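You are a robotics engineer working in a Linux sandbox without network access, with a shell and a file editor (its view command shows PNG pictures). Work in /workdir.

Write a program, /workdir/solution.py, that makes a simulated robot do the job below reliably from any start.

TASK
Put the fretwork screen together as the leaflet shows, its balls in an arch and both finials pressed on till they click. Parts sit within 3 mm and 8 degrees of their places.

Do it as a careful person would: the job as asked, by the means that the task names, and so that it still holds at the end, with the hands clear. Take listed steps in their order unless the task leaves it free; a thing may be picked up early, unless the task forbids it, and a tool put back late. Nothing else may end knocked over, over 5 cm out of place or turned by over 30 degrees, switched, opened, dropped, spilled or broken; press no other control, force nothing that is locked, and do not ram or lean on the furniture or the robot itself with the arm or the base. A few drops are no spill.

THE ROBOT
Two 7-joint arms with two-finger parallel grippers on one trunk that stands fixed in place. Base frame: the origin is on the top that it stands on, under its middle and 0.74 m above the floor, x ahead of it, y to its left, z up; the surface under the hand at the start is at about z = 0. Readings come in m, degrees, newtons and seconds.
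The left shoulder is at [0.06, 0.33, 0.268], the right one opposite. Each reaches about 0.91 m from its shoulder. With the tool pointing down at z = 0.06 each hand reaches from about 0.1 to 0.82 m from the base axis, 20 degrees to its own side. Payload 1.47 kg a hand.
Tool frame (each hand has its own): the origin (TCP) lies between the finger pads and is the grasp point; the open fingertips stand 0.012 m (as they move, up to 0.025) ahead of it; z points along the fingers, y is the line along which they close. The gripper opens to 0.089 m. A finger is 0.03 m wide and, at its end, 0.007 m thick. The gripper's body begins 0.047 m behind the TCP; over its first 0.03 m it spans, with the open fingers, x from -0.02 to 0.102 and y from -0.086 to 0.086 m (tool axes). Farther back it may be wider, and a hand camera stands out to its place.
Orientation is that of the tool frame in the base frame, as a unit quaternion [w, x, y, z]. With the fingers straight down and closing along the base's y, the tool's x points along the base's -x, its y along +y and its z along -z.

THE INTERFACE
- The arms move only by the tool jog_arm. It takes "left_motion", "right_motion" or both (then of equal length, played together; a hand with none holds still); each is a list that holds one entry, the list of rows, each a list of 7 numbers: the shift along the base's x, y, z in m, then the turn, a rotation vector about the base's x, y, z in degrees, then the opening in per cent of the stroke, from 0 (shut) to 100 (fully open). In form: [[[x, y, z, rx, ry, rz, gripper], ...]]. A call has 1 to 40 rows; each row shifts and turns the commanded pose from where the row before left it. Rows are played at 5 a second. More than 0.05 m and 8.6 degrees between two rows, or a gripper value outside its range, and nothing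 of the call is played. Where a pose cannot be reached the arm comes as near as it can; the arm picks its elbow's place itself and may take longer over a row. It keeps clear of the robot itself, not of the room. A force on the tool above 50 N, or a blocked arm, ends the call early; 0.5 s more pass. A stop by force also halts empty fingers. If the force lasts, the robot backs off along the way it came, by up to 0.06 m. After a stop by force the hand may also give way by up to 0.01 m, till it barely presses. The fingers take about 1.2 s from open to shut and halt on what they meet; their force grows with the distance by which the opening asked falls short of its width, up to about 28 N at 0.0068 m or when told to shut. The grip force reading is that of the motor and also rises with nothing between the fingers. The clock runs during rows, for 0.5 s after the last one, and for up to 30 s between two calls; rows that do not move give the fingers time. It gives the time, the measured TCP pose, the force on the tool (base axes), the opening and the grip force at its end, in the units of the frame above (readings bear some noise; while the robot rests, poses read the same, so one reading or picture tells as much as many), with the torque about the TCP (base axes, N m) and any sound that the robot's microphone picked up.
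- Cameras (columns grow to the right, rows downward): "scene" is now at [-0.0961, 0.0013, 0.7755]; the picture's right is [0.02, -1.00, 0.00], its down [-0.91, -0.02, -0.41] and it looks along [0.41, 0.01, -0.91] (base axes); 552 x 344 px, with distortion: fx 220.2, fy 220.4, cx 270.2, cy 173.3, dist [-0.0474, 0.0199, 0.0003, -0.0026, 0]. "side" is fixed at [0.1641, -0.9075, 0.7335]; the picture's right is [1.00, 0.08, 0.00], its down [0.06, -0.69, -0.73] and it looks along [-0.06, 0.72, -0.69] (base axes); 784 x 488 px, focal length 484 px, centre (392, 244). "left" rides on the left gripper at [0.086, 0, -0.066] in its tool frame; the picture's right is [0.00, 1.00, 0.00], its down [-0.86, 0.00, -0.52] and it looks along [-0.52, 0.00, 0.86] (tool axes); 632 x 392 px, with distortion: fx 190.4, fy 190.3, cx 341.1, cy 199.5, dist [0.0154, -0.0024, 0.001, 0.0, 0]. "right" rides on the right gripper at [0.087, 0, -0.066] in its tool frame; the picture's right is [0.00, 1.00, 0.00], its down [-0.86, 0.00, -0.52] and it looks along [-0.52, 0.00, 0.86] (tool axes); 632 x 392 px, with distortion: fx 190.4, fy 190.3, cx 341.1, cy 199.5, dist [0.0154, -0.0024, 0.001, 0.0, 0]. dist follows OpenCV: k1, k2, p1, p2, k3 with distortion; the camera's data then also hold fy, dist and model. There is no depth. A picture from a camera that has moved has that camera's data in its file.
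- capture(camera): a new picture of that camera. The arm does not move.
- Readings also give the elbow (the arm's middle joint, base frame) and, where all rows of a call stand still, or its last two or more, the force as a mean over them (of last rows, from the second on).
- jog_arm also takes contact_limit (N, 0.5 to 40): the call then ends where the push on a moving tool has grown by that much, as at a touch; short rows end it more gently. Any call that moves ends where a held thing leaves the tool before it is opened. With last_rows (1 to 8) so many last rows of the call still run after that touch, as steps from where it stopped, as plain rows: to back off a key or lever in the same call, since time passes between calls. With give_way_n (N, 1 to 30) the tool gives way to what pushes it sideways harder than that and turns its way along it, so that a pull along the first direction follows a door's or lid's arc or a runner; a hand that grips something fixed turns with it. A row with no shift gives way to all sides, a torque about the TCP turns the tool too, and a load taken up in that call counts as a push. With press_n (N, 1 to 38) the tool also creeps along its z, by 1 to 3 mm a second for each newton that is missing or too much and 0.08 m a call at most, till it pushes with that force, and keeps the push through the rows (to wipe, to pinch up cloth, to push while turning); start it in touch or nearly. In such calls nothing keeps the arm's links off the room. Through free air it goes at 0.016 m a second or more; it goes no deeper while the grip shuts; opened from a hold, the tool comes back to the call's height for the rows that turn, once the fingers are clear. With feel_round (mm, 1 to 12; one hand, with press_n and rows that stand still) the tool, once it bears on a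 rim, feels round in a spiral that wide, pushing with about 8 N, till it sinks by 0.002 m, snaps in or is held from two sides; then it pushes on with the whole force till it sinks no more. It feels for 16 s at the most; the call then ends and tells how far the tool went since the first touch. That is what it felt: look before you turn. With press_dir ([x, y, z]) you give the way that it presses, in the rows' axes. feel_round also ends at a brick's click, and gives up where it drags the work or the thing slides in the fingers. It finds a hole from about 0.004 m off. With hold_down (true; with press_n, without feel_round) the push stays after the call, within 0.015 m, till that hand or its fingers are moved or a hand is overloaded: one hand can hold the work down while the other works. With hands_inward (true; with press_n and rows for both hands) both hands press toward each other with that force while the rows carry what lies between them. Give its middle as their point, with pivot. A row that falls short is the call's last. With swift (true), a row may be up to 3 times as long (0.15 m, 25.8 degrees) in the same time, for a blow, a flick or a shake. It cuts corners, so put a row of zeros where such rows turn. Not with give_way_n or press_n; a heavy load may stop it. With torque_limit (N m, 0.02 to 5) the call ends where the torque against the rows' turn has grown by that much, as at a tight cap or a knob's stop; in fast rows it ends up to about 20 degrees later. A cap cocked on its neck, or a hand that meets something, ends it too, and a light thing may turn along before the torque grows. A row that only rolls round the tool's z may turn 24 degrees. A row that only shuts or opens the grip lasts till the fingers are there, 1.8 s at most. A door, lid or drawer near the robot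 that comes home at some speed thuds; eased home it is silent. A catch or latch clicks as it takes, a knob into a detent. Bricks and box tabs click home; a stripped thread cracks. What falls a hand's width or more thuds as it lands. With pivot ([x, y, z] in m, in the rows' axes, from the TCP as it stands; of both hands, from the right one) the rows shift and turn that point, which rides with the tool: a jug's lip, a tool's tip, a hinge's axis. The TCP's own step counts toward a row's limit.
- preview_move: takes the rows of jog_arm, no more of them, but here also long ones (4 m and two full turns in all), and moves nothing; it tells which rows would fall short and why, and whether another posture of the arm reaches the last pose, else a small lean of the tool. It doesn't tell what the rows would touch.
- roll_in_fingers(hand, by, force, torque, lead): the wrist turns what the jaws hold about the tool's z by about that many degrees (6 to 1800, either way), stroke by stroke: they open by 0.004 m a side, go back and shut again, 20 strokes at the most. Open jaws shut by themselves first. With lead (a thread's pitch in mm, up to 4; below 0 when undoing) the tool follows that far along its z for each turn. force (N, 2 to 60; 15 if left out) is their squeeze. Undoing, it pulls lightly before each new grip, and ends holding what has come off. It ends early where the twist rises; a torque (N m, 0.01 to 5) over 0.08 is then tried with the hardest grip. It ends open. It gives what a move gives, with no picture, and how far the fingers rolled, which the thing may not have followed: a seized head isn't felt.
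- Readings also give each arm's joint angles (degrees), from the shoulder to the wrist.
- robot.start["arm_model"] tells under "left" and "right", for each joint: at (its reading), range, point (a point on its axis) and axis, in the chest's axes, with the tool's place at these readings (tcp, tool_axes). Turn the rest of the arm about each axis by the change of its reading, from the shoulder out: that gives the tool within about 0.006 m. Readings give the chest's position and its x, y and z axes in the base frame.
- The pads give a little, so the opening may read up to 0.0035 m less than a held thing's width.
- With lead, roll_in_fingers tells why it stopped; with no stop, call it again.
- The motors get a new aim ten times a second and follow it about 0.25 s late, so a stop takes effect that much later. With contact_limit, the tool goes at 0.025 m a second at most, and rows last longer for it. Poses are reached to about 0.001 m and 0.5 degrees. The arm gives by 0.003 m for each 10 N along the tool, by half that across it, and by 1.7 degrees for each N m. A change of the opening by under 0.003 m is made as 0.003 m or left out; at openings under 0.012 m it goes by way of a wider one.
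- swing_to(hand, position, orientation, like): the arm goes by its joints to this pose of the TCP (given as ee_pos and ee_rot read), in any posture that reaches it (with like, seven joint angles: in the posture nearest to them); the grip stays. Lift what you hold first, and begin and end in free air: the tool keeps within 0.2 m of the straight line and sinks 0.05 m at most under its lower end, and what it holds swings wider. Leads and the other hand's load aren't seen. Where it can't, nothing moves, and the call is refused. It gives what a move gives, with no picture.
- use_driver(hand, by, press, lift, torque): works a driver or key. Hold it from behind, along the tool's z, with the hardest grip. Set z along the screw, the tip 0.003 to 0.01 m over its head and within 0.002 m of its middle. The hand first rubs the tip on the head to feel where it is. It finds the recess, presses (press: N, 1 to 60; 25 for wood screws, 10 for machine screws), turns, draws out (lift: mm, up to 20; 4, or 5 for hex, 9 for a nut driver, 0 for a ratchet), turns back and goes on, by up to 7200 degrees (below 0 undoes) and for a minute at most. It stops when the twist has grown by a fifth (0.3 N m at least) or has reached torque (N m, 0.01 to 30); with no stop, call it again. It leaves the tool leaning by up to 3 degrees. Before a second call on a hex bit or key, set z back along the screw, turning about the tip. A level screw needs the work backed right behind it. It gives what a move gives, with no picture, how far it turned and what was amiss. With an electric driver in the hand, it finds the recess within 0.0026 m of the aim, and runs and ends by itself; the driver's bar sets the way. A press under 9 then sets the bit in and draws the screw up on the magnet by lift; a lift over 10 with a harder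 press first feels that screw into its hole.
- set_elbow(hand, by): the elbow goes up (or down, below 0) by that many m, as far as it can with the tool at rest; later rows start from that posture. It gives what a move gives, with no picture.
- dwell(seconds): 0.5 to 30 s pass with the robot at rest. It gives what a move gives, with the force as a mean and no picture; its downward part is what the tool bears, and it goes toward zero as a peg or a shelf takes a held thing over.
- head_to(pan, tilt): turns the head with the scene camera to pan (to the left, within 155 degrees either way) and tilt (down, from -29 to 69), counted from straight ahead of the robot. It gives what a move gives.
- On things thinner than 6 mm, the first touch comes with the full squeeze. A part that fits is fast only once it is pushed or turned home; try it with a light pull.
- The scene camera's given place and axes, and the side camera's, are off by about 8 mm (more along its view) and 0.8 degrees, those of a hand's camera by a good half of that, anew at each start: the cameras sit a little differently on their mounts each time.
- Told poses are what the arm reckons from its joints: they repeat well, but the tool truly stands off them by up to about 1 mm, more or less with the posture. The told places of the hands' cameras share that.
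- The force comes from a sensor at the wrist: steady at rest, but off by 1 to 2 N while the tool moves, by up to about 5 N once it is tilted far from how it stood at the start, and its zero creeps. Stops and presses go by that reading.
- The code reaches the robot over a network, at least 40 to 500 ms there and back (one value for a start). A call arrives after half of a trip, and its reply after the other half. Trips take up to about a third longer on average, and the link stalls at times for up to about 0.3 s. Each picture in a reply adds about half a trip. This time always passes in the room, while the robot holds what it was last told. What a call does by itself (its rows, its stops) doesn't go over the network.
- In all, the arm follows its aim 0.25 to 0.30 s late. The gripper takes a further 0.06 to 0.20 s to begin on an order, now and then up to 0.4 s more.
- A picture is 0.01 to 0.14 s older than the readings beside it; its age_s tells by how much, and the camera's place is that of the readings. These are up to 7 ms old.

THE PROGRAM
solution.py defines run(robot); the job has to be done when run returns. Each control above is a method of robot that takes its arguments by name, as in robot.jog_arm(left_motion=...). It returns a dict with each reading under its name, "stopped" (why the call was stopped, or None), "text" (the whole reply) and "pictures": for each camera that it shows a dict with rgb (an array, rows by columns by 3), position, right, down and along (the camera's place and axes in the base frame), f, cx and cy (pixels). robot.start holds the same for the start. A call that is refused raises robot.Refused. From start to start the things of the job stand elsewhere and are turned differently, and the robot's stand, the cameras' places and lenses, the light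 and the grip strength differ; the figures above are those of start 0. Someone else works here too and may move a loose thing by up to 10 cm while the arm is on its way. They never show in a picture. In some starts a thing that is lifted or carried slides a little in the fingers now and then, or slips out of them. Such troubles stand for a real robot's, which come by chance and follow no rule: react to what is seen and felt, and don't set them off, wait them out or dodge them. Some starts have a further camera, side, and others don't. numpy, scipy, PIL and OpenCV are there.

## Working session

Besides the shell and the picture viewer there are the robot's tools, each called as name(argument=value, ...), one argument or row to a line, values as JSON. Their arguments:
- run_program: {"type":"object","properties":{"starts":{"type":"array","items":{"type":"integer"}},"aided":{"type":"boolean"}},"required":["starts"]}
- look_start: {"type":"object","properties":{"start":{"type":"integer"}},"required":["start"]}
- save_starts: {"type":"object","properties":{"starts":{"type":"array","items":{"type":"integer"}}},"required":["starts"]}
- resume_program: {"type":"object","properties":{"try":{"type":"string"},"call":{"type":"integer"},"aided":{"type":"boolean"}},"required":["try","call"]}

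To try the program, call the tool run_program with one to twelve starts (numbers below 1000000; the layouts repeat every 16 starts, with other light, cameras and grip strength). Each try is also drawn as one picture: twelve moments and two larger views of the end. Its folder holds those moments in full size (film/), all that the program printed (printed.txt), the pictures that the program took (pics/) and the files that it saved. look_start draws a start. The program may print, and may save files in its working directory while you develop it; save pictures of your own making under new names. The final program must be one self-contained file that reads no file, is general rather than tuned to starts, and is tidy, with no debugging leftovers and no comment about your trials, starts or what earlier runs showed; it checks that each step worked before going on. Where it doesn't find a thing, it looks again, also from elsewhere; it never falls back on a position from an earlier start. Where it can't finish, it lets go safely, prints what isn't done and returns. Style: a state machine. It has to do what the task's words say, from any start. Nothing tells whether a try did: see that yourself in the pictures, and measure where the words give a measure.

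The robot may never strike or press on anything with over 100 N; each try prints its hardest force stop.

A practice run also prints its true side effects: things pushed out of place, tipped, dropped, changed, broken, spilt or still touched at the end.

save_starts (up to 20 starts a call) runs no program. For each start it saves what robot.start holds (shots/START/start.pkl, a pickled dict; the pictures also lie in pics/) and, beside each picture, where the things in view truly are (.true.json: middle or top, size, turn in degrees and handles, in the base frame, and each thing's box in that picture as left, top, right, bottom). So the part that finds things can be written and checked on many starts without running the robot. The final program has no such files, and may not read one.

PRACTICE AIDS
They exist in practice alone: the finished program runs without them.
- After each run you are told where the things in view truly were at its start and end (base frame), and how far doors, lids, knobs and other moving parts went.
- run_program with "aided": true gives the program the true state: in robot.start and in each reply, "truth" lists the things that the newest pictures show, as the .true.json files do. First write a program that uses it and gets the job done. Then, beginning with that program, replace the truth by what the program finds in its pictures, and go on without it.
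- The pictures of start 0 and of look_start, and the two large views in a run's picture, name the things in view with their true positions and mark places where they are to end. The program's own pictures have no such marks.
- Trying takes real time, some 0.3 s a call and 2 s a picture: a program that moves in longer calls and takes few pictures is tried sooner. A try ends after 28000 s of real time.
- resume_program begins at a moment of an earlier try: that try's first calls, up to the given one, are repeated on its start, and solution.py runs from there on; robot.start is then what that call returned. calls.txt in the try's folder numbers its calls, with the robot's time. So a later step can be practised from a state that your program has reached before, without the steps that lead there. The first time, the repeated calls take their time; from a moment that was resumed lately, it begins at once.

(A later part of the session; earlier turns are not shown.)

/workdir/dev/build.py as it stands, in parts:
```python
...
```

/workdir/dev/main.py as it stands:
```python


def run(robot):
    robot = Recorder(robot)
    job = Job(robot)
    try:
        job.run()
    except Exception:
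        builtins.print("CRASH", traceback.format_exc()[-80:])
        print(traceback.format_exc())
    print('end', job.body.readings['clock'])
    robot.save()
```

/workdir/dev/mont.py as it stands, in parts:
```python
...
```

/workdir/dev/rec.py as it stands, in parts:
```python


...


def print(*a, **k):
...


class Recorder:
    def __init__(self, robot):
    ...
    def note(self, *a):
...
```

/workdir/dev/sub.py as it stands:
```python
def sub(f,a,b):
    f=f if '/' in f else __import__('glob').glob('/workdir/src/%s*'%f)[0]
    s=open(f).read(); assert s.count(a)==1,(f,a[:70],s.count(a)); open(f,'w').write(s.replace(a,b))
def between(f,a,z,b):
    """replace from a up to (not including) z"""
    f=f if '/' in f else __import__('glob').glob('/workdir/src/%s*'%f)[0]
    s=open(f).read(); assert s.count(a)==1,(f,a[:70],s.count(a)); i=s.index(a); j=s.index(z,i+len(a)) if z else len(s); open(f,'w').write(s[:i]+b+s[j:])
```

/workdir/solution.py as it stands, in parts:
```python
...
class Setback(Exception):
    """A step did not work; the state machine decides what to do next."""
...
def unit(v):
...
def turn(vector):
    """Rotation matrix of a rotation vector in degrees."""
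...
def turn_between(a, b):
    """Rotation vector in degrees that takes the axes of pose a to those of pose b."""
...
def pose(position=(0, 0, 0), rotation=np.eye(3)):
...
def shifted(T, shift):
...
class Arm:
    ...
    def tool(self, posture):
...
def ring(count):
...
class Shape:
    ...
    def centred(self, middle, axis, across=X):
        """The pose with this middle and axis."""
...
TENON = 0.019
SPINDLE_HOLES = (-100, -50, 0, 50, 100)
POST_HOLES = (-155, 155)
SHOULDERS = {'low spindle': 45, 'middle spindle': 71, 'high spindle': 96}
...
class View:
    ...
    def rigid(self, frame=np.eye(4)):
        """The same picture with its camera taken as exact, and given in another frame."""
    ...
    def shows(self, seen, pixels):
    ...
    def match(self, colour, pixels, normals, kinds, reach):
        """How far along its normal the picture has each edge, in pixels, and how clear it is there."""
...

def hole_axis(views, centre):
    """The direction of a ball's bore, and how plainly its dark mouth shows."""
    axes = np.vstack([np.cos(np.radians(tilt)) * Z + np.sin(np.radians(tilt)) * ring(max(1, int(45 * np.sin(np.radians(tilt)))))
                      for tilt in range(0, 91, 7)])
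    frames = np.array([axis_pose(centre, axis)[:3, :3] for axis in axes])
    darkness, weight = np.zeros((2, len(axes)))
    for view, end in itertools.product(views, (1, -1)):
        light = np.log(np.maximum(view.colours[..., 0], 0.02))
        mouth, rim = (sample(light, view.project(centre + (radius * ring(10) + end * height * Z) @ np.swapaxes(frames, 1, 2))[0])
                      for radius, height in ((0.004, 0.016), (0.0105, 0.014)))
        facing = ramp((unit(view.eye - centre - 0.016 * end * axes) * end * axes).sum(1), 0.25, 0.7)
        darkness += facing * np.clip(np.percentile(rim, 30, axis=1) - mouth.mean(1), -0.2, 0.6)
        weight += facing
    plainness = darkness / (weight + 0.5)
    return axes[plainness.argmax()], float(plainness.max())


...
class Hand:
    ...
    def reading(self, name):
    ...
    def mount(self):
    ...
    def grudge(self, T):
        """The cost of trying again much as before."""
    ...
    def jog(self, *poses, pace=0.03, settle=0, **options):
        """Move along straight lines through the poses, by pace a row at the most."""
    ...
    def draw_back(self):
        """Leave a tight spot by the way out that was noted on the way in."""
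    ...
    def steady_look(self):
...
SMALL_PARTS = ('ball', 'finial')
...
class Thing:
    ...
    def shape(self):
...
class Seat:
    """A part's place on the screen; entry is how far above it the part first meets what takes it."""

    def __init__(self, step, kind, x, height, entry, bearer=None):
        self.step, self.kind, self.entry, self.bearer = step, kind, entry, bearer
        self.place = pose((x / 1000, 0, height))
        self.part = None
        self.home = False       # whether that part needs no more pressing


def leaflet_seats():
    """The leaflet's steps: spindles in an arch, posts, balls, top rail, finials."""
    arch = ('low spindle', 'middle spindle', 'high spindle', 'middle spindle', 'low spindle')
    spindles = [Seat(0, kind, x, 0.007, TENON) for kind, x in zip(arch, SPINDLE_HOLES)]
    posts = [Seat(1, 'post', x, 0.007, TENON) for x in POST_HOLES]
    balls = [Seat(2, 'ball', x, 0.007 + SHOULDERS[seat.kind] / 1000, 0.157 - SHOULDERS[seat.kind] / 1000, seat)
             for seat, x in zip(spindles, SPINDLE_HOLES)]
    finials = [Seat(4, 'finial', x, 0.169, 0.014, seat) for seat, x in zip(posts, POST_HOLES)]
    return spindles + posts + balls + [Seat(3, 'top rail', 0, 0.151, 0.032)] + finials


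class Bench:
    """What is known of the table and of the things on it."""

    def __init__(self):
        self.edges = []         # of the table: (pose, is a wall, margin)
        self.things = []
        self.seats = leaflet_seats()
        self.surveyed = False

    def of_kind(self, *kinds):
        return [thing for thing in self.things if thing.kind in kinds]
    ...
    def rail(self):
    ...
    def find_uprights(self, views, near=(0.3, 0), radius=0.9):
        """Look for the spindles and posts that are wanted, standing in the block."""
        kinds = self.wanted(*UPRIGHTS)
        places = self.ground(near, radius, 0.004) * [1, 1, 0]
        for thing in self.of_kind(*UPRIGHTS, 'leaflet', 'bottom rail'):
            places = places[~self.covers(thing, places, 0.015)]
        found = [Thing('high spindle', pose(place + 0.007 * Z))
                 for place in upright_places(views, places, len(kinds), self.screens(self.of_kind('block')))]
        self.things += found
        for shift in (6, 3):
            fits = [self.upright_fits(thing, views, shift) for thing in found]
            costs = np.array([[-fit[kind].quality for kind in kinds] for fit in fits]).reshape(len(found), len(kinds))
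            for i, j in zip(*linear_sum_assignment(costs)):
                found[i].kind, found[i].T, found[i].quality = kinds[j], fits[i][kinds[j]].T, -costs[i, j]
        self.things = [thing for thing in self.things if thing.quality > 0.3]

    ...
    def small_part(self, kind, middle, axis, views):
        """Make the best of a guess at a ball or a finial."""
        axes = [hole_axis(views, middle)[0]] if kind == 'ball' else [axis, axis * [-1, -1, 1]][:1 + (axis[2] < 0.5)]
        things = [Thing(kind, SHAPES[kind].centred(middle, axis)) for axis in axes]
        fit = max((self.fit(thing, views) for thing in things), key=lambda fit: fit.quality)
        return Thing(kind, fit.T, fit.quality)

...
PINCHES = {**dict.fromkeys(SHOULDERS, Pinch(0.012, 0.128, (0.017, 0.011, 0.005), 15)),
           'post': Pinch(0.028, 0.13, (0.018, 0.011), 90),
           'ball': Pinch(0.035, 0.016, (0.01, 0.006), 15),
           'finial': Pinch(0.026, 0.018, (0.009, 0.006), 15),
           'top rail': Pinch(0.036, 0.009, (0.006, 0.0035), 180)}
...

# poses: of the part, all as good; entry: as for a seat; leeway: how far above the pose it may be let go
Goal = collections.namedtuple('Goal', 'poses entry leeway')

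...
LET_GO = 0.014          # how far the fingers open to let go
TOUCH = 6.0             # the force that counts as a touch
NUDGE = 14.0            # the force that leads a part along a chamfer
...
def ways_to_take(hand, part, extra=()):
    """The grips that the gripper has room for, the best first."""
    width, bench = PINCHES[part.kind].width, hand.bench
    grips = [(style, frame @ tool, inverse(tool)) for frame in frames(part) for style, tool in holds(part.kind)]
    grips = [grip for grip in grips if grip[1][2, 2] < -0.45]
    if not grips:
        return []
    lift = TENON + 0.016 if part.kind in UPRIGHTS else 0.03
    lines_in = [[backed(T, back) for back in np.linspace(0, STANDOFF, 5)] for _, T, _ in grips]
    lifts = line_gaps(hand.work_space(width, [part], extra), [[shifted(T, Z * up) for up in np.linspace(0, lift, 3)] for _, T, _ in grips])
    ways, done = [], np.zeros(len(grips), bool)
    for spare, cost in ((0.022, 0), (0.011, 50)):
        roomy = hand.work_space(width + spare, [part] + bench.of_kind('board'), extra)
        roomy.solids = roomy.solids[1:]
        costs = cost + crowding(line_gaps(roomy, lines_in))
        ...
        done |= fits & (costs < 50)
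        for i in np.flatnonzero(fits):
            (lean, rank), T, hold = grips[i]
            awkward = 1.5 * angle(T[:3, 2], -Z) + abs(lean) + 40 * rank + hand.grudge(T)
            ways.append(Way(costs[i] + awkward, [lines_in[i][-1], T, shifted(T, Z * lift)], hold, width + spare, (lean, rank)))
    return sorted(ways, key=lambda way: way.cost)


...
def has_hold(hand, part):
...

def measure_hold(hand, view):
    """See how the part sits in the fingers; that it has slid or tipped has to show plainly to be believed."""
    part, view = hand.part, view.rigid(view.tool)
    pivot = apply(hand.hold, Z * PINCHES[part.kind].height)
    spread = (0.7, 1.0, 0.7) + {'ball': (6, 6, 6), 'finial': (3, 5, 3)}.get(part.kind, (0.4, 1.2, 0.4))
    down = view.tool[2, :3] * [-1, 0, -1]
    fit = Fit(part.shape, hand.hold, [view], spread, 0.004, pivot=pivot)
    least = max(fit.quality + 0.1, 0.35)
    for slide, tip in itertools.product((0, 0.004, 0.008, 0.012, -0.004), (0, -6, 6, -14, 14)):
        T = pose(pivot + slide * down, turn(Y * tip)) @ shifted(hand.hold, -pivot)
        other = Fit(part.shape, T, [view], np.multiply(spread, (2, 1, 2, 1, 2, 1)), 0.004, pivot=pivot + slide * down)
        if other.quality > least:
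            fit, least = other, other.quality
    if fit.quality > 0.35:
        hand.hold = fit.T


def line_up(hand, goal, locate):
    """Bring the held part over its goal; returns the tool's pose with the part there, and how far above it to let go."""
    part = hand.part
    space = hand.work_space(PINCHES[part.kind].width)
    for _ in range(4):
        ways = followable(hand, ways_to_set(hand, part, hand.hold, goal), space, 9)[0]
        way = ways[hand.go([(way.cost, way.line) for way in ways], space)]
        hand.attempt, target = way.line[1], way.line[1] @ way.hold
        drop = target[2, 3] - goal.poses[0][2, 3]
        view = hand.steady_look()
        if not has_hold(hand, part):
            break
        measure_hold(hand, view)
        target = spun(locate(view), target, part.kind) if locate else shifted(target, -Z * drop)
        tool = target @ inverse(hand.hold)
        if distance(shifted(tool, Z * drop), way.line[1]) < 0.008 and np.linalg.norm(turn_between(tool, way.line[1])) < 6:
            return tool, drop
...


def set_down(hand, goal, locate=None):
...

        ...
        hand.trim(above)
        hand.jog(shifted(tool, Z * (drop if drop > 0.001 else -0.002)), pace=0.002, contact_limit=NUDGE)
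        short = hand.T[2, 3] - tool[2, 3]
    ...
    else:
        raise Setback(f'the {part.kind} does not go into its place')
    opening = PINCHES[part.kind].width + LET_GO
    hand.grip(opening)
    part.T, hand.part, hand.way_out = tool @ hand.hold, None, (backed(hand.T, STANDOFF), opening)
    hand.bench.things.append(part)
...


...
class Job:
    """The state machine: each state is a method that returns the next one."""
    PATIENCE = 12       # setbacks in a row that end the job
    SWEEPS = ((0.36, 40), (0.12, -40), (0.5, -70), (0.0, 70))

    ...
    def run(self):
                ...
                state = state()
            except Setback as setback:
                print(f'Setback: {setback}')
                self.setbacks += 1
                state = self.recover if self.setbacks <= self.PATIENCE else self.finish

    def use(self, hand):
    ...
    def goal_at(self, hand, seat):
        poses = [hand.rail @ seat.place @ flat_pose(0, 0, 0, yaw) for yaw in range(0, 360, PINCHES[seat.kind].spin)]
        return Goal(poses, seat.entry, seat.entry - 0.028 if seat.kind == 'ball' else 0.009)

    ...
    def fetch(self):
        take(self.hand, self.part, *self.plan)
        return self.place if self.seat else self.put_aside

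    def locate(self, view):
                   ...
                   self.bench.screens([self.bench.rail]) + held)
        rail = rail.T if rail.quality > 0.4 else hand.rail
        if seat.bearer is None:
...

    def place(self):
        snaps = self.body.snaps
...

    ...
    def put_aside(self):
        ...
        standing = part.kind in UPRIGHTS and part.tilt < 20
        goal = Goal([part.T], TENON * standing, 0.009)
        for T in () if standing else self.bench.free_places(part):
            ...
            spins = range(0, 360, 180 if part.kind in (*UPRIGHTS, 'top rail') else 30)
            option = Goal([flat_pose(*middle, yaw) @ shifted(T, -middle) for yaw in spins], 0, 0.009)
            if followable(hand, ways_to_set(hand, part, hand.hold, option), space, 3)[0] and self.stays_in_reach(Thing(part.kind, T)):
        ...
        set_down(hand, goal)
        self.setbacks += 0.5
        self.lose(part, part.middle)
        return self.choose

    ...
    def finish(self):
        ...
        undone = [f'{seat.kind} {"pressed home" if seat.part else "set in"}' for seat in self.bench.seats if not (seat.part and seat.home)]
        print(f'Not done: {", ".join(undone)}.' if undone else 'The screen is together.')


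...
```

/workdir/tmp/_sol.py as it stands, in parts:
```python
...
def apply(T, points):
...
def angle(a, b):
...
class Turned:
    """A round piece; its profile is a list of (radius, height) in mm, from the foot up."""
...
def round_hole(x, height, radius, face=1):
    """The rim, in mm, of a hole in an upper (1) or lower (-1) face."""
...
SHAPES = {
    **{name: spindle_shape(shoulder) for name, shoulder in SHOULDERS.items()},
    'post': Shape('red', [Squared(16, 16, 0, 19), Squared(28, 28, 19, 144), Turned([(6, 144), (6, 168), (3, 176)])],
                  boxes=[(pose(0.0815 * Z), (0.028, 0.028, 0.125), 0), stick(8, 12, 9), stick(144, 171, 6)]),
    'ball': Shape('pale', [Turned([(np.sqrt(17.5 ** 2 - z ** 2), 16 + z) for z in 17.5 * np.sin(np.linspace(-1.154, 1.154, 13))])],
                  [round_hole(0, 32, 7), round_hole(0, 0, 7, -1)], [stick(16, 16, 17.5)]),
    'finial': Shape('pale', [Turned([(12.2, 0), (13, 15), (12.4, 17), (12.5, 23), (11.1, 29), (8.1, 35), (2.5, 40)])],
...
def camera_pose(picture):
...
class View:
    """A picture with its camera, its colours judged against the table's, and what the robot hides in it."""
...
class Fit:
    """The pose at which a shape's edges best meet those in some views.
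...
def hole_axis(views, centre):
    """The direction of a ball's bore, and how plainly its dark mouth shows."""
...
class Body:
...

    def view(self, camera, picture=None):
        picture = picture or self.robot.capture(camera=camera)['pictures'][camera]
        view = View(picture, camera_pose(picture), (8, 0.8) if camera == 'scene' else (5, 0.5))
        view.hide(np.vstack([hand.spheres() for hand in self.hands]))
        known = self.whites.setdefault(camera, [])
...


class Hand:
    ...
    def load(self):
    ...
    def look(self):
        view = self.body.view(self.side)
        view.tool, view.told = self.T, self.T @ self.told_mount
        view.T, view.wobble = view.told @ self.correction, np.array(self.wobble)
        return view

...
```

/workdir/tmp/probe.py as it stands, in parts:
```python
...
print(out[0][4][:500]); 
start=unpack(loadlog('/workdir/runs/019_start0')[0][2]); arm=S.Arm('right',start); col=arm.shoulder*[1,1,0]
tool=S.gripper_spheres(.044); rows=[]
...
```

View /workdir/tmp/o.png

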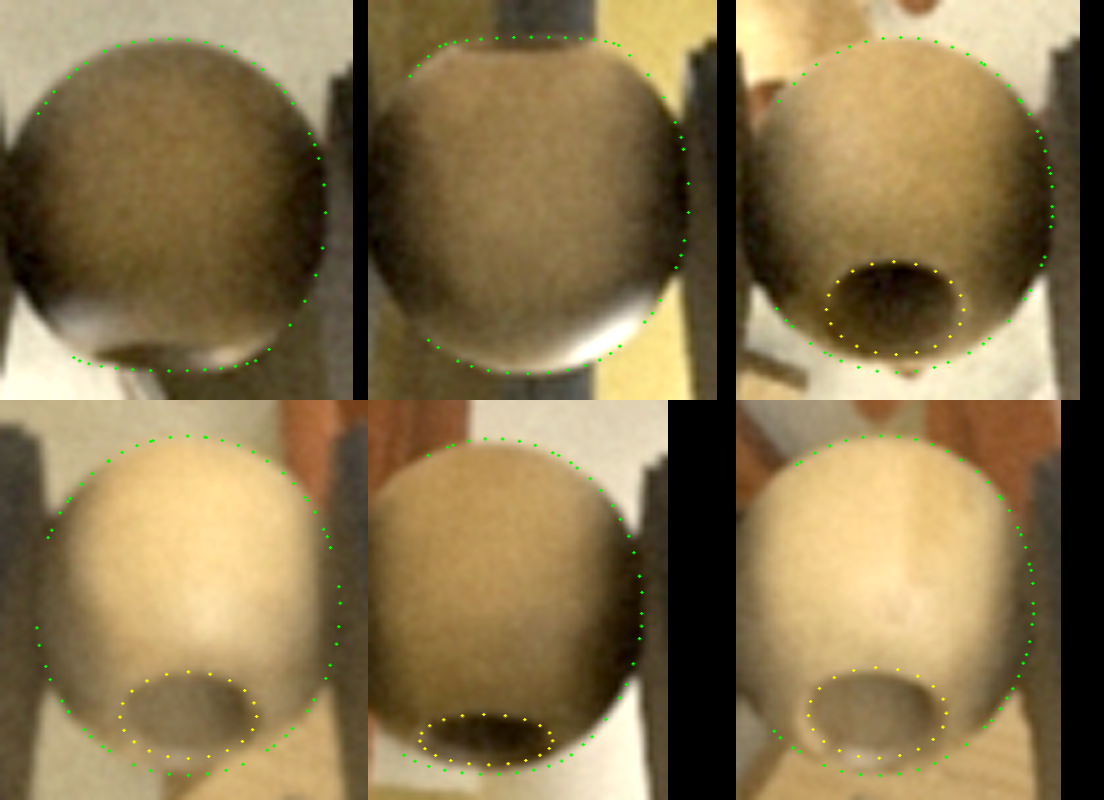

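```bash
cd /workdir; python3 - <<'E'
import sys; sys.path.insert(0,'dev')
from sub import *
sub('20','''Turned([(np.sqrt(17.5 ** 2 - z ** 2), 16 + z) for z in 17.5 * np.sin(np.linspace(-1.154, 1.154, 13))])],
                  [round_hole(0, 32, 7), round_hole(0, 0, 7, -1)]''','''Turned([(17.8 * np.cos(a), 16 + 18.15 * np.sin(a)) for a in np.linspace(-1.079, 1.079, 13)])],
                  [round_hole(0, 32, 6.8), round_hole(0, 0, 6.8, -1)]''')
sub('50','''    def view(self, camera, picture=None):
        picture = picture or self.robot.capture(camera=camera)['pictures'][camera]
        view = View(picture, camera_pose(picture), (8, 0.8) if camera == 'scene' else (5, 0.5))
''','''    def view(self, camera, picture=None, T=None):
        picture = picture or self.robot.capture(camera=camera)['pictures'][camera]
        view = View(picture, camera_pose(picture) if T is None else T, (8, 0.8) if camera == 'scene' else (5, 0.5))
''')
sub('50','''        view = self.body.view(self.side)
        view.tool, view.told = self.T, self.T @ self.told_mount
        view.T, view.wobble = view.told @ self.correction, np.array(self.wobble)
''','''        view = self.body.view(self.side, T=self.T @ self.mount)
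        view.tool, view.told, view.wobble = self.T, self.T @ self.told_mount, np.array(self.wobble)
''')
E
cat > tmp/balls2.py <<'E'
import sys; sys.path.insert(0,'/workdir/dev')
from viz import *
S=build.load()
D=pickle.load(open('tmp/balls.pkl','rb')); ims=[]
for o in D:
    if o['kind']!='ball': continue
    v=S.View.__new__(S.View); v.__dict__=o['view']; sh=S.SHAPES[o['kind']]
    f=S.Fit(sh,o['prior'],[v],(2,.5,2,4,8,4),.005); m=S.apply(f.T,sh.middle)
    ax,pl=S.hole_axis([v],m); w=o['tool'][:3,:3]@ax
    print(o['run'][-2:],o['call'],'q%.2f'%f.quality,(1000*(m-o['true'])).round(1),'los',round(S.angle(v.eye-m,o['prior'][:3,2])),'plain %.2f'%pl,'tilt',round(S.angle(w,S.Z)),'true',o['tilt'],'ay %.2f'%ax[1])
E
python3 tmp/balls2.py
```

```text
t0 78 q0.65 [ 1.4 -0.4 -1.4] los 73 plain 0.40 tilt 109 true 0 ay 0.57
t0 500 q0.31 [-0.1 -1.4  0.9] los 104 plain 0.39 tilt 95 true 2 ay 0.58
t0 508 q0.69 [ 1.7  0.4 -1.4] los 106 plain 0.36 tilt 77 true 62 ay 0.72
t0 516 q0.46 [ 3.5  1.4 -1.8] los 97 plain 0.40 tilt 137 true 134 ay 0.07
t0 519 q0.63 [ 2.1  0.9 -1.2] los 107 plain 0.25 tilt 120 true 124 ay 0.14
t0 546 q0.70 [ 0.9  0.4 -1.5] los 16 plain 0.40 tilt 177 true 178 ay 0.00
t0 563 q0.55 [ 1.9 -0.2 -2.4] los 45 plain 0.40 tilt 173 true 0 ay 0.07
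t8 421 q0.44 [ 2.1  0.2 -1.9] los 77 plain 0.39 tilt 104 true 179 ay 0.67
t8 424 q0.47 [ 2.5  0.7 -2.3] los 83 plain 0.38 tilt 107 true 172 ay 0.65
t8 473 q0.66 [ 1.3 -0.8 -0.3] los 61 plain 0.36 tilt 116 true 0 ay 0.74
t8 498 q0.53 [-0.2  0.7 -0.8] los 48 plain 0.19 tilt 180 true 0 ay 0.00
t8 528 q0.57 [0.4 1.4 0.2] los 75 plain 0.30 tilt 111 true 0 ay 0.79
t8 551 q0.58 [-0.6  0.8  0.4] los 47 plain 0.39 tilt 173 true 1 ay -0.07
14 220 q0.64 [ 0.7  0.3 -0.2] los 62 plain 0.36 tilt 165 true 0 ay 0.00
14 223 q0.71 [ 0.5  0.5 -0.9] los 62 plain 0.38 tilt 157 true 1 ay -0.23
14 241 q0.76 [ 0.9  1.2 -0.5] los 47 plain 0.31 tilt 173 true 0 ay 0.07
14 244 q0.71 [-0.4  1.   1. ] los 46 plain 0.39 tilt 174 true 1 ay -0.07
14 262 q0.74 [-0.6  0.7  0.8] los 63 plain 0.22 tilt 172 true 0 ay 0.00
14 265 q0.65 [-0.1  0.6  0.2] los 61 plain 0.34 tilt 152 true 1 ay -0.33
14 283 q0.58 [-0.4  0.4 -0.6] los 48 plain 0.19 tilt 173 true 0 ay 0.07
14 287 q0.62 [ 1.1  1.8 -0. ] los 46 plain 0.15 tilt 175 true 2 ay -0.07
14 306 q0.76 [ 1.2  0.3 -0.6] los 63 plain 0.29 tilt 110 true 0 ay 0.79
14 309 q0.53 [ 1.7  1.2 -0.8] los 60 plain 0.16 tilt 167 true 3 ay 0.12
```

```bash
cd /workdir; python3 - <<'E'
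import sys; sys.path.insert(0,'dev')
from sub import *
# bore finding with given candidates
sub('40','''def hole_axis(views, centre):
    """The direction of a ball's bore, and how plainly its dark mouth shows."""
    axes = np.vstack([np.cos(np.radians(tilt)) * Z + np.sin(np.radians(tilt)) * ring(max(1, int(45 * np.sin(np.radians(tilt)))))
                      for tilt in range(0, 91, 7)])
''','''def dome(step):
    """Directions from straight up to level, some degrees apart."""
    return np.vstack([np.cos(tilt) * Z + np.sin(tilt) * ring(max(1, int(360 / step * np.sin(tilt))))
                      for tilt in np.radians(np.arange(0, 91, step))])


def hole_axis(views, centre, axes):
    """Along which of the axes a ball's bore runs, and how plainly its dark mouth shows."""
''')
sub('60','hole_axis(views, middle)[0]','hole_axis(views, middle, dome(7.5))[0]')
# seats without bearers
sub('60','''    def __init__(self, step, kind, x, height, entry, bearer=None):
        self.step, self.kind, self.entry, self.bearer = step, kind, entry, bearer
''','''    def __init__(self, step, kind, x, height, entry):
        self.step, self.kind, self.entry = step, kind, entry
''')
between('60','''    spindles = [Seat(0''','''

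class Bench''','''    return ([Seat(0, kind, x, 0.007, TENON) for kind, x in zip(arch, SPINDLE_HOLES)]
            + [Seat(1, 'post', x, 0.007, TENON) for x in POST_HOLES]
            + [Seat(2, 'ball', x, 0.007 + SHOULDERS[kind] / 1000, 0.157 - SHOULDERS[kind] / 1000) for kind, x in zip(arch, SPINDLE_HOLES)]
            + [Seat(3, 'top rail', 0, 0.151, 0.032)]
            + [Seat(4, 'finial', x, 0.169, 0.014) for x in POST_HOLES])
''')
sub('60',"self.things = [thing for thing in self.things if thing.quality > 0.3]","self.things = [thing for thing in self.things if thing not in found or thing.quality > 0.45]")
between('80','''        rail = rail.T if rail.quality > 0.4 else hand.rail''','''    def place(self)''','''        return (rail.T if rail.quality > 0.4 else hand.rail) @ seat.place

''')
sub('80','''        return Goal(poses, seat.entry, seat.entry - 0.028 if seat.kind == 'ball' else 0.009)''',
'''        return Goal(poses, seat.entry, *((seat.entry - 0.028, TOUCH) if seat.kind == 'ball' else (0.009, NUDGE)))''')
sub('80',"Goal([part.T], TENON * standing, 0.009)","Goal([part.T], TENON, 0.009, NUDGE) if standing else Goal([part.T], 0, 0.009, TOUCH)")
sub('80',"for yaw in spins], 0, 0.009)","for yaw in spins], 0, 0.009, TOUCH)")
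sub('70','''# poses: of the part, all as good; entry: as for a seat; leeway: how far above the pose it may be let go
Goal = collections.namedtuple('Goal', 'poses entry leeway')''','''# poses: of the part, all as good; entry: as for a seat; leeway: how far above the pose it may be let go;
# push: the most force on the way in
Goal = collections.namedtuple('Goal', 'poses entry leeway push')''')
sub('70',"TOUCH = 6.0 ","TOUCH = 5.0 ")
sub('70','''            awkward = 1.5 * angle(T[:3, 2], -Z) + abs(lean) + 40 * rank + hand.grudge(T)
''','''            askew = np.linalg.norm(np.cross(unit(apply(hold, part.shape.middle) - hand.mount[:3, 3]), hold[:3, 2]))
            awkward = 1.5 * angle(T[:3, 2], -Z) + (150 * askew if part.kind in SMALL_PARTS else abs(lean)) + 40 * rank + hand.grudge(T)
''')
sub('70','''    """The grips that the gripper has room for, the best first."""''','''    """The grips that the gripper has room for, the best first; a small part is best seen along its bore."""''')
between('70','def measure_hold','def line_up','''def measure_hold(hand, view):
    """See how the part sits in the fingers; that it has slid or tipped has to show plainly to be believed."""
    part, view = hand.part, view.rigid(view.tool)
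    pivot = apply(hand.hold, Z * PINCHES[part.kind].height)
    spread = (1.0, 0.7, 1.0) + {'ball': (4, 4, 4), 'finial': (3, 5, 3)}.get(part.kind, (0.4, 1.2, 0.4))
    fit = Fit(part.shape, hand.hold, [view], spread, 0.004, pivot=pivot)
    least = max(fit.quality + 0.1, 0.35)
    first = fit.quality  # DEV
    if part.kind in SMALL_PARTS:
        changes = [(length * way, 0) for length in (0.004, 0.009) for way in ring(8)[:, [0, 2, 1]]]
    else:
        changes = itertools.product(np.outer((0, 4, 8, 12, -4, -9, -15), view.tool[2, :3]) * [-0.001, 0, -0.001], (0, -6, 6, -14, 14))
    for slide, tip in changes:
        T = pose(pivot + slide, turn(Y * tip)) @ shifted(hand.hold, -pivot)
        other = Fit(part.shape, T, [view], np.multiply(spread, (2, 1, 2, 1, 2, 1)), 0.004, pivot=pivot + slide)
        if other.quality > least:
            fit, least = other, other.quality
    print(f'   hold {part.kind} q{first:.2f} {"SLID" * bool(first != fit.quality)} q{fit.quality:.2f} n{fit.seen} gap {hand.gap:.4f} moved {1000 * (apply(fit.T, Z * PINCHES[part.kind].height) - pivot).round(4)} turned {turn_between(hand.hold, fit.T).round(1)}')  # DEV
    hand.body.robot.note('fit', 'hold', part.kind, view.tool @ fit.T, view.tool @ hand.hold)  # DEV
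    if fit.quality > 0.35:
        hand.hold = fit.T


def find_bore(hand, view):
    """A ball that has met a rim may have rolled between the pads."""
    middle, axis = apply(hand.hold, hand.part.shape.middle), hand.hold[:3, 2]
    seen, plainness = hole_axis([view.rigid(view.tool)], middle, np.array([turn(Y * roll) @ axis for roll in range(-90, 90, 5)]))
    print(f'   bore {angle(seen, axis):.0f} plain {plainness:.2f}')  # DEV
    if plainness > 0.2 and angle(seen, axis) > 15:
        hand.hold = hand.part.shape.centred(middle, seen, hand.hold[:3, 0])


''')
between('70','''        hand.jog(shifted(tool, Z * (drop if''','''    else:
        raise Setback(f'the {part.kind} does not go into''','''        hand.jog(shifted(tool, Z * (drop if drop > 0.001 else -0.002)), pace=0.002, contact_limit=goal.push)
        print(f'   lowered: short {hand.T[2, 3] - tool[2, 3] - drop:.4f} lateral {1000 * (hand.T - tool)[:2, 3].round(4)} force {hand.reading("wrist_force")}')  # DEV
        target, view = tool @ hand.hold, hand.steady_look()
        if not has_hold(hand, part):
            raise Setback(f'the {part.kind} has left the fingers')
        measure_hold(hand, view)
        miss = (hand.T @ hand.hold - target)[:3, 3]
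        print(f'   miss {1000 * miss.round(4)}')  # DEV
        if miss[2] < goal.leeway and (np.linalg.norm(miss[:2]) < 0.009 or not goal.entry):
            break
        print('   RIM')  # DEV
        if part.kind == 'ball':
            find_bore(hand, view)
        hand.draw_back()
''')
sub('70',"    part.T, hand.part, hand.way_out = tool @ hand.hold, None,","    part.T, hand.part, hand.way_out = target, None,")
sub('80','''            except Setback as setback:
                print(f'Setback: {setback}')
                self.setbacks += 1
                state = self.recover if self.setbacks <= self.PATIENCE else self.finish
''','''            except (Setback, self.body.robot.Refused) as setback:
                print(f'Setback: {setback}')
                self.setbacks += 1
                state = self.recover
            if state and self.setbacks > self.PATIENCE:
                state = self.finish
''')
sub('80',"        self.setbacks += 0.5\n","        self.setbacks += 1\n")
sub('80',"PATIENCE = 12       # setbacks in a row that end the job","PATIENCE = 15       # setbacks and detours in a row that end the job")
sub('80','''            except Setback as setback:
                print(f'Setback: {setback}')
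        undone''','''            except (Setback, self.body.robot.Refused) as setback:
                print(f'Setback: {setback}')
        undone''')
E
python3 dev/build.py dev/rec.py dev/main.py && python3 -c "import ast;ast.parse(open('/workdir/solution.py').read())"
cat > dev/summ.py <<'E'
"""short report of runs: python3 dev/summ.py '022_*'"""
import sys,glob,re,os
for d in sorted(glob.glob('/workdir/runs/'+sys.argv[1]),key=lambda s:(s.split('_')[0],int(s.split('start')[-1])%16)):
    if not os.path.exists(d+'/out.txt'): print(d,'no out'); continue
    L=open(d+'/out.txt').read().split('\n'); ev=[]; st=''
    for l in L:
        if l.startswith('=='):
            m=re.match(r"== (\w+) (?:\('([\w ]+)'.*\)|None).* call (\d+)",l); st=m.group(3); 
            if m.group(1) in('put_aside','search'): ev.append(m.group(1)[:3]+st)
        elif l.startswith('Setback'): ev.append('[%s %s]'%(st,l[9:60].replace('the ','')))
        elif 'RIM' in l: ev.append('RIM'+st)
        elif 'SLID' in l: ev.append('slid'+st)
        elif 'heard' in l and 'snap' not in l: ev.append(l.split()[-1]+st)
        elif 'refused' in l: ev.append('ref'+st)
        elif 'Error' in l: ev.append(l[:100])
    out=[]
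    for e in ev:
        if out and out[-1][0]==e: out[-1][1]+=1
        else: out.append([e,1])
    ev=[e+('x%d'%n if n>1 else '') for e,n in out]; N=int(sys.argv[2]) if len(sys.argv)>2 else 14
    print(d.split('/')[-1],[l[:60] for l in L if l.startswith(('Not done','The screen'))],L[-2],'|',' '.join(ev[:N]),'...%d'%len(ev) if len(ev)>N else '')
E
```

```text
(no output)
```

run_program(
  starts=[0,1,2,3,4,6,7,9],
  aided=true,
)

```text
start 0: the program ran to its end; ended at 1092 s after 564 calls; force stops 0; side effects: none; picture: runs/022_start0/film.png
truly, at the start (base frame, m): low spindle middle [0.205, 0.377, 0.086], turned -82.0 degrees; maple ball middle [0.11, -0.024, 0.016], turned -161.0 degrees; middle spindle middle [0.189, 0.496, 0.086], turned -82.0 degrees; maple ball middle [0.128, -0.219, 0.016], turned -135.0 degrees; high spindle middle [0.213, 0.317, 0.086], turned -82.0 degrees; maple ball middle [0.219, -0.42, 0.028], turned -123.0 degrees; middle spindle middle [0.197, 0.436, 0.086], turned -82.0 degrees; maple ball middle [0.36, -0.559, 0.017], turned -100.0 degrees; low spindle middle [0.276, 0.416, 0.086], turned -82.0 degrees; maple ball middle [0.132, -0.528, 0.016], turned 92.0 degrees; end post middle [0.266, 0.491, 0.095], turned -82.0 degrees; end post middle [0.285, 0.342, 0.095], turned -82.0 degrees; top rail middle [0.327, -0.015, 0.009], turned 85.0 degrees; acorn finial middle [0.242, -0.533, 0.012], turned 28.0 degrees; acorn finial middle [0.323, -0.312, 0.012], turned 139.0 degrees; leaflet middle [0.484, -0.329, 0.133], turned -89.0 degrees
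truly, at the end (base frame, m): low spindle middle [0.19, -0.1, 0.086], turned -9.0 degrees; maple ball middle [0.19, 0.049, 0.094], turned 85.0 degrees; middle spindle middle [0.191, 0.049, 0.086], turned 141.0 degrees; maple ball middle [0.19, -0.051, 0.094], turned 179.0 degrees; high spindle middle [0.191, -0.001, 0.086], turned -160.0 degrees; maple ball middle [0.191, 0.099, 0.068], turned -45.0 degrees; middle spindle middle [0.19, -0.051, 0.086], turned 168.0 degrees; maple ball middle [0.19, -0.001, 0.12], turned -62.0 degrees; low spindle middle [0.191, 0.1, 0.086], turned -172.0 degrees; maple ball middle [0.19, -0.1, 0.068], turned -174.0 degrees; end post middle [0.191, 0.154, 0.095], turned -180.0 degrees; end post middle [0.191, -0.155, 0.095], turned 180.0 degrees; top rail middle [0.191, -0.001, 0.16], turned 90.0 degrees; acorn finial middle [0.191, -0.155, 0.189], turned -46.0 degrees; acorn finial middle [0.191, 0.154, 0.189], turned -10.0 degrees

start 1: the program ran to its end; ended at 1240 s after 713 calls; force stops 0; side effects: none; picture: runs/022_start1/film.png
truly, at the start (base frame, m): low spindle middle [0.284, 0.264, 0.086], turned -98.0 degrees; maple ball middle [0.123, -0.451, 0.016], turned -41.0 degrees; middle spindle middle [0.301, 0.383, 0.086], turned -98.0 degrees; maple ball middle [0.33, -0.292, 0.016], turned -33.0 degrees; high spindle middle [0.275, 0.204, 0.086], turned -98.0 degrees; maple ball middle [0.119, -0.554, 0.016], turned -144.0 degrees; middle spindle middle [0.292, 0.323, 0.086], turned -98.0 degrees; maple ball middle [0.192, -0.578, 0.016], turned 120.0 degrees; low spindle middle [0.362, 0.283, 0.086], turned -98.0 degrees; maple ball middle [0.208, -0.454, 0.028], turned -155.0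 degrees; end post middle [0.373, 0.357, 0.095], turned -98.0 degrees; end post middle [0.352, 0.209, 0.095], turned -98.0 degrees; top rail middle [0.275, -0.041, 0.009], turned -94.0 degrees; acorn finial middle [0.145, -0.237, 0.012], turned -88.0 degrees; acorn finial middle [0.347, -0.486, 0.012], turned 169.0 degrees; leaflet middle [0.48, -0.408, 0.133], turned -89.0 degrees
truly, at the end (base frame, m): low spindle middle [0.19, -0.15, 0.086], turned -141.0 degrees; maple ball middle [0.19, -0.1, 0.094], turned 7.0 degrees; middle spindle middle [0.19, -0.001, 0.086], turned -130.0 degrees; maple ball middle [0.19, -0.051, 0.12], turned 88.0 degrees; high spindle middle [0.19, -0.05, 0.086], turned -82.0 degrees; maple ball middle [0.19, 0.049, 0.068], turned -127.0 degrees; middle spindle middle [0.19, -0.1, 0.086], turned -161.0 degrees; maple ball middle [0.189, -0.15, 0.068], turned -107.0 degrees; low spindle middle [0.19, 0.05, 0.086], turned -140.0 degrees; maple ball middle [0.19, 0.0, 0.094], turned -149.0 degrees; end post middle [0.191, 0.105, 0.095], turned 180.0 degrees; end post middle [0.189, -0.206, 0.095], turned -1.0 degrees; top rail middle [0.19, -0.05, 0.16], turned -90.0 degrees; acorn finial middle [0.191, 0.105, 0.189], turned -164.0 degrees; acorn finial middle [0.347, -0.486, 0.012], turned 169.0 degrees

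start 2: the program ran to its end; ended at 860 s after 517 calls; force stops 0; side effects: none; picture: runs/022_start2/film.png
truly, at the start (base frame, m): low spindle middle [0.176, 0.177, 0.086], turned -89.0 degrees; maple ball middle [0.163, -0.69, 0.016], turned -172.0 degrees; middle spindle middle [0.175, 0.297, 0.086], turned -89.0 degrees; maple ball middle [0.278, -0.544, 0.028], turned -159.0 degrees; high spindle middle [0.176, 0.117, 0.086], turned -89.0 degrees; maple ball middle [0.323, -0.636, 0.016], turned -2.0 degrees; middle spindle middle [0.175, 0.237, 0.086], turned -89.0 degrees; maple ball middle [0.329, -0.431, 0.016], turned -46.0 degrees; low spindle middle [0.25, 0.208, 0.086], turned -89.0 degrees; maple ball middle [0.119, -0.481, 0.016], turned -176.0 degrees; end post middle [0.25, 0.283, 0.095], turned -89.0 degrees; end post middle [0.251, 0.133, 0.095], turned -89.0 degrees; top rail middle [0.296, -0.132, 0.009], turned -89.0 degrees; acorn finial middle [0.231, -0.415, 0.024], turned 37.0 degrees; acorn finial middle [0.116, -0.574, 0.012], turned 104.0 degrees; leaflet middle [0.477, -0.375, 0.133], turned -90.0 degrees
truly, at the end (base frame, m): low spindle middle [0.19, -0.249, 0.086], turned -14.0 degrees; maple ball middle [0.19, -0.249, 0.068], turned -94.0 degrees; middle spindle middle [0.191, -0.1, 0.086], turned -134.0 degrees; maple ball middle [0.19, -0.2, 0.094], turned -69.0 degrees; high spindle middle [0.19, -0.15, 0.086], turned -91.0 degrees; maple ball middle [0.19, -0.05, 0.068], turned 101.0 degrees; middle spindle middle [0.191, -0.2, 0.086], turned 63.0 degrees; maple ball middle [0.19, -0.149, 0.12], turned -31.0 degrees; low spindle middle [0.19, -0.05, 0.086], turned -135.0 degrees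; maple ball middle [0.19, -0.099, 0.094], turned -102.0 degrees; end post middle [0.191, 0.006, 0.095], turned 0.0 degrees; end post middle [0.191, -0.304, 0.095], turned -91.0 degrees; top rail middle [0.191, -0.15, 0.16], turned -90.0 degrees; acorn finial middle [0.191, 0.006, 0.189], turned -10.0 degrees; acorn finial middle [0.191, -0.304, 0.189], turned -47.0 degrees

start 3: the program ran to its end; ended at 1031 s after 549 calls; force stops 0; side effects: none; picture: runs/022_start3/film.png
truly, at the start (base frame, m): low spindle middle [0.185, 0.254, 0.086], turned -83.0 degrees; maple ball middle [0.122, -0.249, 0.016], turned -165.0 degrees; middle spindle middle [0.171, 0.374, 0.086], turned -83.0 degrees; maple ball middle [0.246, -0.493, 0.028], turned 59.0 degrees; high spindle middle [0.192, 0.195, 0.086], turned -83.0 degrees; maple ball middle [0.256, -0.324, 0.028], turned -31.0 degrees; middle spindle middle [0.178, 0.314, 0.086], turned -83.0 degrees; maple ball middle [0.328, -0.436, 0.016], turned 79.0 degrees; low spindle middle [0.256, 0.293, 0.086], turned -83.0 degrees; maple ball middle [0.242, -0.577, 0.016], turned -156.0 degrees; end post middle [0.247, 0.367, 0.095], turned -83.0 degrees; end post middle [0.264, 0.219, 0.095], turned -83.0 degrees; top rail middle [0.26, -0.038, 0.009], turned -95.0 degrees; acorn finial middle [0.114, -0.416, 0.012], turned 86.0 degrees; acorn finial middle [0.13, -0.522, 0.012], turned 110.0 degrees; bottom rail middle [0.19, -0.05, 0.013], turned -90.0 degrees
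truly, at the end (base frame, m): low spindle middle [0.191, -0.15, 0.086], turned -54.0 degrees; maple ball middle [0.19, -0.051, 0.12], turned -133.0 degrees; middle spindle middle [0.19, -0.001, 0.086], turned -146.0 degrees; maple ball middle [0.19, 0.05, 0.068], turned 67.0 degrees; high spindle middle [0.19, -0.051, 0.086], turned -53.0 degrees; maple ball middle [0.19, -0.001, 0.094], turned -102.0 degrees; middle spindle middle [0.19, -0.1, 0.086], turned -22.0 degrees; maple ball middle [0.191, -0.1, 0.094], turned 21.0 degrees; low spindle middle [0.19, 0.05, 0.086], turned -120.0 degrees; maple ball middle [0.191, -0.151, 0.068], turned -94.0 degrees; end post middle [0.19, 0.105, 0.095], turned 179.0 degrees; end post middle [0.191, -0.206, 0.095], turned 0.0 degrees; top rail middle [0.26, -0.038, 0.009], turned -95.0 degrees; acorn finial middle [0.114, -0.416, 0.012], turned 86.0 degrees; acorn finial middle [0.129, -0.522, 0.012], turned 113.0 degrees

start 4: the program ran to its end; ended at 1031 s after 709 calls; force stops 0; side effects: none; picture: runs/022_start4/film.png
truly, at the start (base frame, m): low spindle middle [0.225, 0.213, 0.086], turned -80.0 degrees; maple ball middle [0.265, -0.266, 0.017], turned -39.0 degrees; middle spindle middle [0.204, 0.331, 0.086], turned -80.0 degrees; maple ball middle [0.114, -0.495, 0.016], turned -162.0 degrees; high spindle middle [0.235, 0.154, 0.086], turned -80.0 degrees; maple ball middle [0.139, -0.591, 0.016], turned 80.0 degrees; middle spindle middle [0.214, 0.272, 0.086], turned -80.0 degrees; maple ball middle [0.205, -0.676, 0.016], turned -5.0 degrees; low spindle middle [0.293, 0.255, 0.086], turned -80.0 degrees; maple ball middle [0.219, -0.438, 0.028], turned -153.0 degrees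; end post middle [0.28, 0.329, 0.095], turned -80.0 degrees; end post middle [0.306, 0.181, 0.095], turned -80.0 degrees; top rail middle [0.356, -0.122, 0.009], turned 90.0 degrees; acorn finial middle [0.279, -0.146, 0.012], turned -177.0 degrees; acorn finial middle [0.343, -0.416, 0.012], turned -144.0 degrees; leaflet middle [0.505, -0.366, 0.133], turned -90.0 degrees
truly, at the end (base frame, m): low spindle middle [0.191, -0.25, 0.086], turned 72.0 degrees; maple ball middle [0.191, -0.15, 0.12], turned -155.0 degrees; middle spindle middle [0.19, -0.1, 0.086], turned -173.0 degrees; maple ball middle [0.19, -0.2, 0.094], turned -76.0 degrees; high spindle middle [0.19, -0.15, 0.086], turned -157.0 degrees; maple ball middle [0.191, -0.05, 0.068], turned -149.0 degrees; middle spindle middle [0.19, -0.2, 0.086], turned -98.0 degrees; maple ball middle [0.191, -0.25, 0.068], turned 72.0 degrees; low spindle middle [0.191, -0.05, 0.086], turned -146.0 degrees; maple ball middle [0.191, -0.099, 0.094], turned -32.0 degrees; end post middle [0.191, 0.006, 0.095], turned 180.0 degrees; end post middle [0.19, -0.305, 0.095], turned 0.0 degrees; top rail middle [0.191, -0.15, 0.16], turned 90.0 degrees; acorn finial middle [0.19, -0.305, 0.189], turned 95.0 degrees; acorn finial middle [0.191, 0.006, 0.189], turned 28.0 degrees

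start 6: the program ran to its end; ended at 842 s after 421 calls; force stops 0; side effects: none; picture: runs/022_start6/film.png
truly, at the start (base frame, m): low spindle middle [0.177, 0.183, 0.086], turned -84.0 degrees; maple ball middle [0.275, -0.178, 0.016], turned -65.0 degrees; middle spindle middle [0.165, 0.302, 0.086], turned -84.0 degrees; maple ball middle [0.247, -0.559, 0.028], turned 13.0 degrees; high spindle middle [0.183, 0.123, 0.086], turned -84.0 degrees; maple ball middle [0.122, -0.502, 0.016], turned -43.0 degrees; middle spindle middle [0.171, 0.243, 0.086], turned -84.0 degrees; maple ball middle [0.198, -0.736, 0.017], turned -1.0 degrees; low spindle middle [0.249, 0.22, 0.086], turned -84.0 degrees; maple ball middle [0.145, -0.651, 0.016], turned -31.0 degrees; end post middle [0.241, 0.295, 0.095], turned -84.0 degrees; end post middle [0.256, 0.146, 0.095], turned -84.0 degrees; top rail middle [0.481, 0.059, 0.009], turned -86.0 degrees; acorn finial middle [0.145, -0.583, 0.02], turned 158.0 degrees; acorn finial middle [0.351, -0.471, 0.012], turned 15.0 degrees; bottom rail middle [0.19, -0.15, 0.013], turned -90.0 degrees
truly, at the end (base frame, m): low spindle middle [0.191, -0.25, 0.086], turned 21.0 degrees; maple ball middle [0.275, -0.178, 0.016], turned -65.0 degrees; middle spindle middle [0.191, -0.2, 0.086], turned -85.0 degrees; maple ball middle [0.247, -0.559, 0.028], turned 13.0 degrees; high spindle middle [0.191, -0.15, 0.086], turned 76.0 degrees; maple ball middle [0.122, -0.502, 0.016], turned -43.0 degrees; middle spindle middle [0.629, 0.02, 0.01], turned 167.0 degrees; maple ball middle [0.198, -0.736, 0.017], turned -1.0 degrees; low spindle middle [0.434, -0.07, 0.009], turned -21.0 degrees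; maple ball middle [0.145, -0.651, 0.016], turned -31.0 degrees; end post middle [0.241, 0.295, 0.095], turned -84.0 degrees; end post middle [0.256, 0.146, 0.095], turned -84.0 degrees; top rail middle [0.481, 0.059, 0.009], turned -86.0 degrees; acorn finial middle [0.145, -0.583, 0.02], turned 158.0 degrees; acorn finial middle [0.351, -0.471, 0.012], turned 15.0 degrees

start 7: the program ran to its end; ended at 644 s after 355 calls; force stops 0; side effects: none; picture: runs/022_start7/film.png
truly, at the start (base frame, m): low spindle middle [0.175, 0.511, 0.086], turned -113.0 degrees; maple ball middle [0.353, 0.185, 0.016], turned 118.0 degrees; middle spindle middle [0.222, 0.621, 0.086], turned -113.0 degrees; maple ball middle [0.356, -0.207, 0.016], turned 162.0 degrees; high spindle middle [0.151, 0.456, 0.086], turned -113.0 degrees; maple ball middle [0.326, -0.263, 0.016], turned 13.0 degrees; middle spindle middle [0.198, 0.566, 0.086], turned -113.0 degrees; maple ball middle [0.256, -0.382, 0.016], turned 141.0 degrees; low spindle middle [0.256, 0.509, 0.086], turned -113.0 degrees; maple ball middle [0.272, -0.302, 0.028], turned -9.0 degrees; end post middle [0.285, 0.578, 0.095], turned -113.0 degrees; end post middle [0.226, 0.44, 0.095], turned -113.0 degrees; top rail middle [0.275, 0.147, 0.009], turned -83.0 degrees; acorn finial middle [0.117, 0.023, 0.012], turned -79.0 degrees; acorn finial middle [0.125, -0.112, 0.012], turned 76.0 degrees; leaflet middle [0.494, -0.1, 0.133], turned -87.0 degrees
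truly, at the end (base frame, m): low spindle middle [0.19, 0.05, 0.086], turned 81.0 degrees; maple ball middle [0.353, 0.185, 0.016], turned 118.0 degrees; middle spindle middle [0.19, 0.1, 0.086], turned 101.0 degrees; maple ball middle [0.356, -0.207, 0.016], turned 162.0 degrees; high spindle middle [0.19, 0.15, 0.086], turned 73.0 degrees; maple ball middle [0.326, -0.263, 0.016], turned 13.0 degrees; middle spindle middle [0.11, 0.391, 0.01], turned -149.0 degrees; maple ball middle [0.256, -0.382, 0.016], turned 141.0 degrees; low spindle middle [0.19, 0.25, 0.086], turned 84.0 degrees; maple ball middle [0.272, -0.302, 0.028], turned -9.0 degrees; end post middle [0.285, 0.578, 0.095], turned -113.0 degrees; end post middle [0.226, 0.44, 0.095], turned -113.0 degrees; top rail middle [0.431, 0.359, 0.009], turned -83.0 degrees; acorn finial middle [0.117, 0.023, 0.012], turned -79.0 degrees; acorn finial middle [0.125, -0.112, 0.012], turned 76.0 degrees

start 9: the program ran to its end; ended at 867 s after 484 calls; force stops 0; side effects: none; picture: runs/022_start9/film.png
truly, at the start (base frame, m): low spindle middle [0.316, 0.265, 0.086], turned -105.0 degrees; maple ball middle [0.197, -0.577, 0.028], turned -174.0 degrees; middle spindle middle [0.348, 0.381, 0.086], turned -105.0 degrees; maple ball middle [0.262, -0.434, 0.028], turned -113.0 degrees; high spindle middle [0.301, 0.207, 0.086], turned -105.0 degrees; maple ball middle [0.336, -0.563, 0.016], turned -117.0 degrees; middle spindle middle [0.332, 0.323, 0.086], turned -105.0 degrees; maple ball middle [0.337, -0.475, 0.016], turned 34.0 degrees; low spindle middle [0.397, 0.274, 0.086], turned -105.0 degrees; maple ball middle [0.119, -0.574, 0.016], turned 170.0 degrees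; end post middle [0.416, 0.347, 0.095], turned -105.0 degrees; end post middle [0.377, 0.202, 0.095], turned -105.0 degrees; top rail middle [0.307, -0.078, 0.009], turned -88.0 degrees; acorn finial middle [0.318, -0.316, 0.012], turned -36.0 degrees; acorn finial middle [0.22, -0.642, 0.012], turned 45.0 degrees; leaflet middle [0.514, -0.339, 0.133], turned -90.0 degrees
truly, at the end (base frame, m): low spindle middle [0.191, -0.2, 0.086], turned -152.0 degrees; maple ball middle [0.191, -0.15, 0.094], turned -172.0 degrees; middle spindle middle [0.191, -0.05, 0.086], turned -134.0 degrees; maple ball middle [0.19, -0.101, 0.12], turned -97.0 degrees; high spindle middle [0.191, -0.1, 0.086], turned -149.0 degrees; maple ball middle [0.191, -0.2, 0.068], turned -39.0 degrees; middle spindle middle [0.191, -0.15, 0.086], turned -169.0 degrees; maple ball middle [0.19, -0.05, 0.094], turned 18.0 degrees; low spindle middle [0.191, 0.0, 0.086], turned -151.0 degrees; maple ball middle [0.191, -0.001, 0.068], turned -130.0 degrees; end post middle [0.191, 0.055, 0.095], turned -179.0 degrees; end post middle [0.191, -0.255, 0.095], turned -90.0 degrees; top rail middle [0.191, -0.1, 0.16], turned -90.0 degrees; acorn finial middle [0.191, 0.055, 0.189], turned 20.0 degrees; acorn finial middle [0.191, -0.256, 0.189], turned 50.0 degrees
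```

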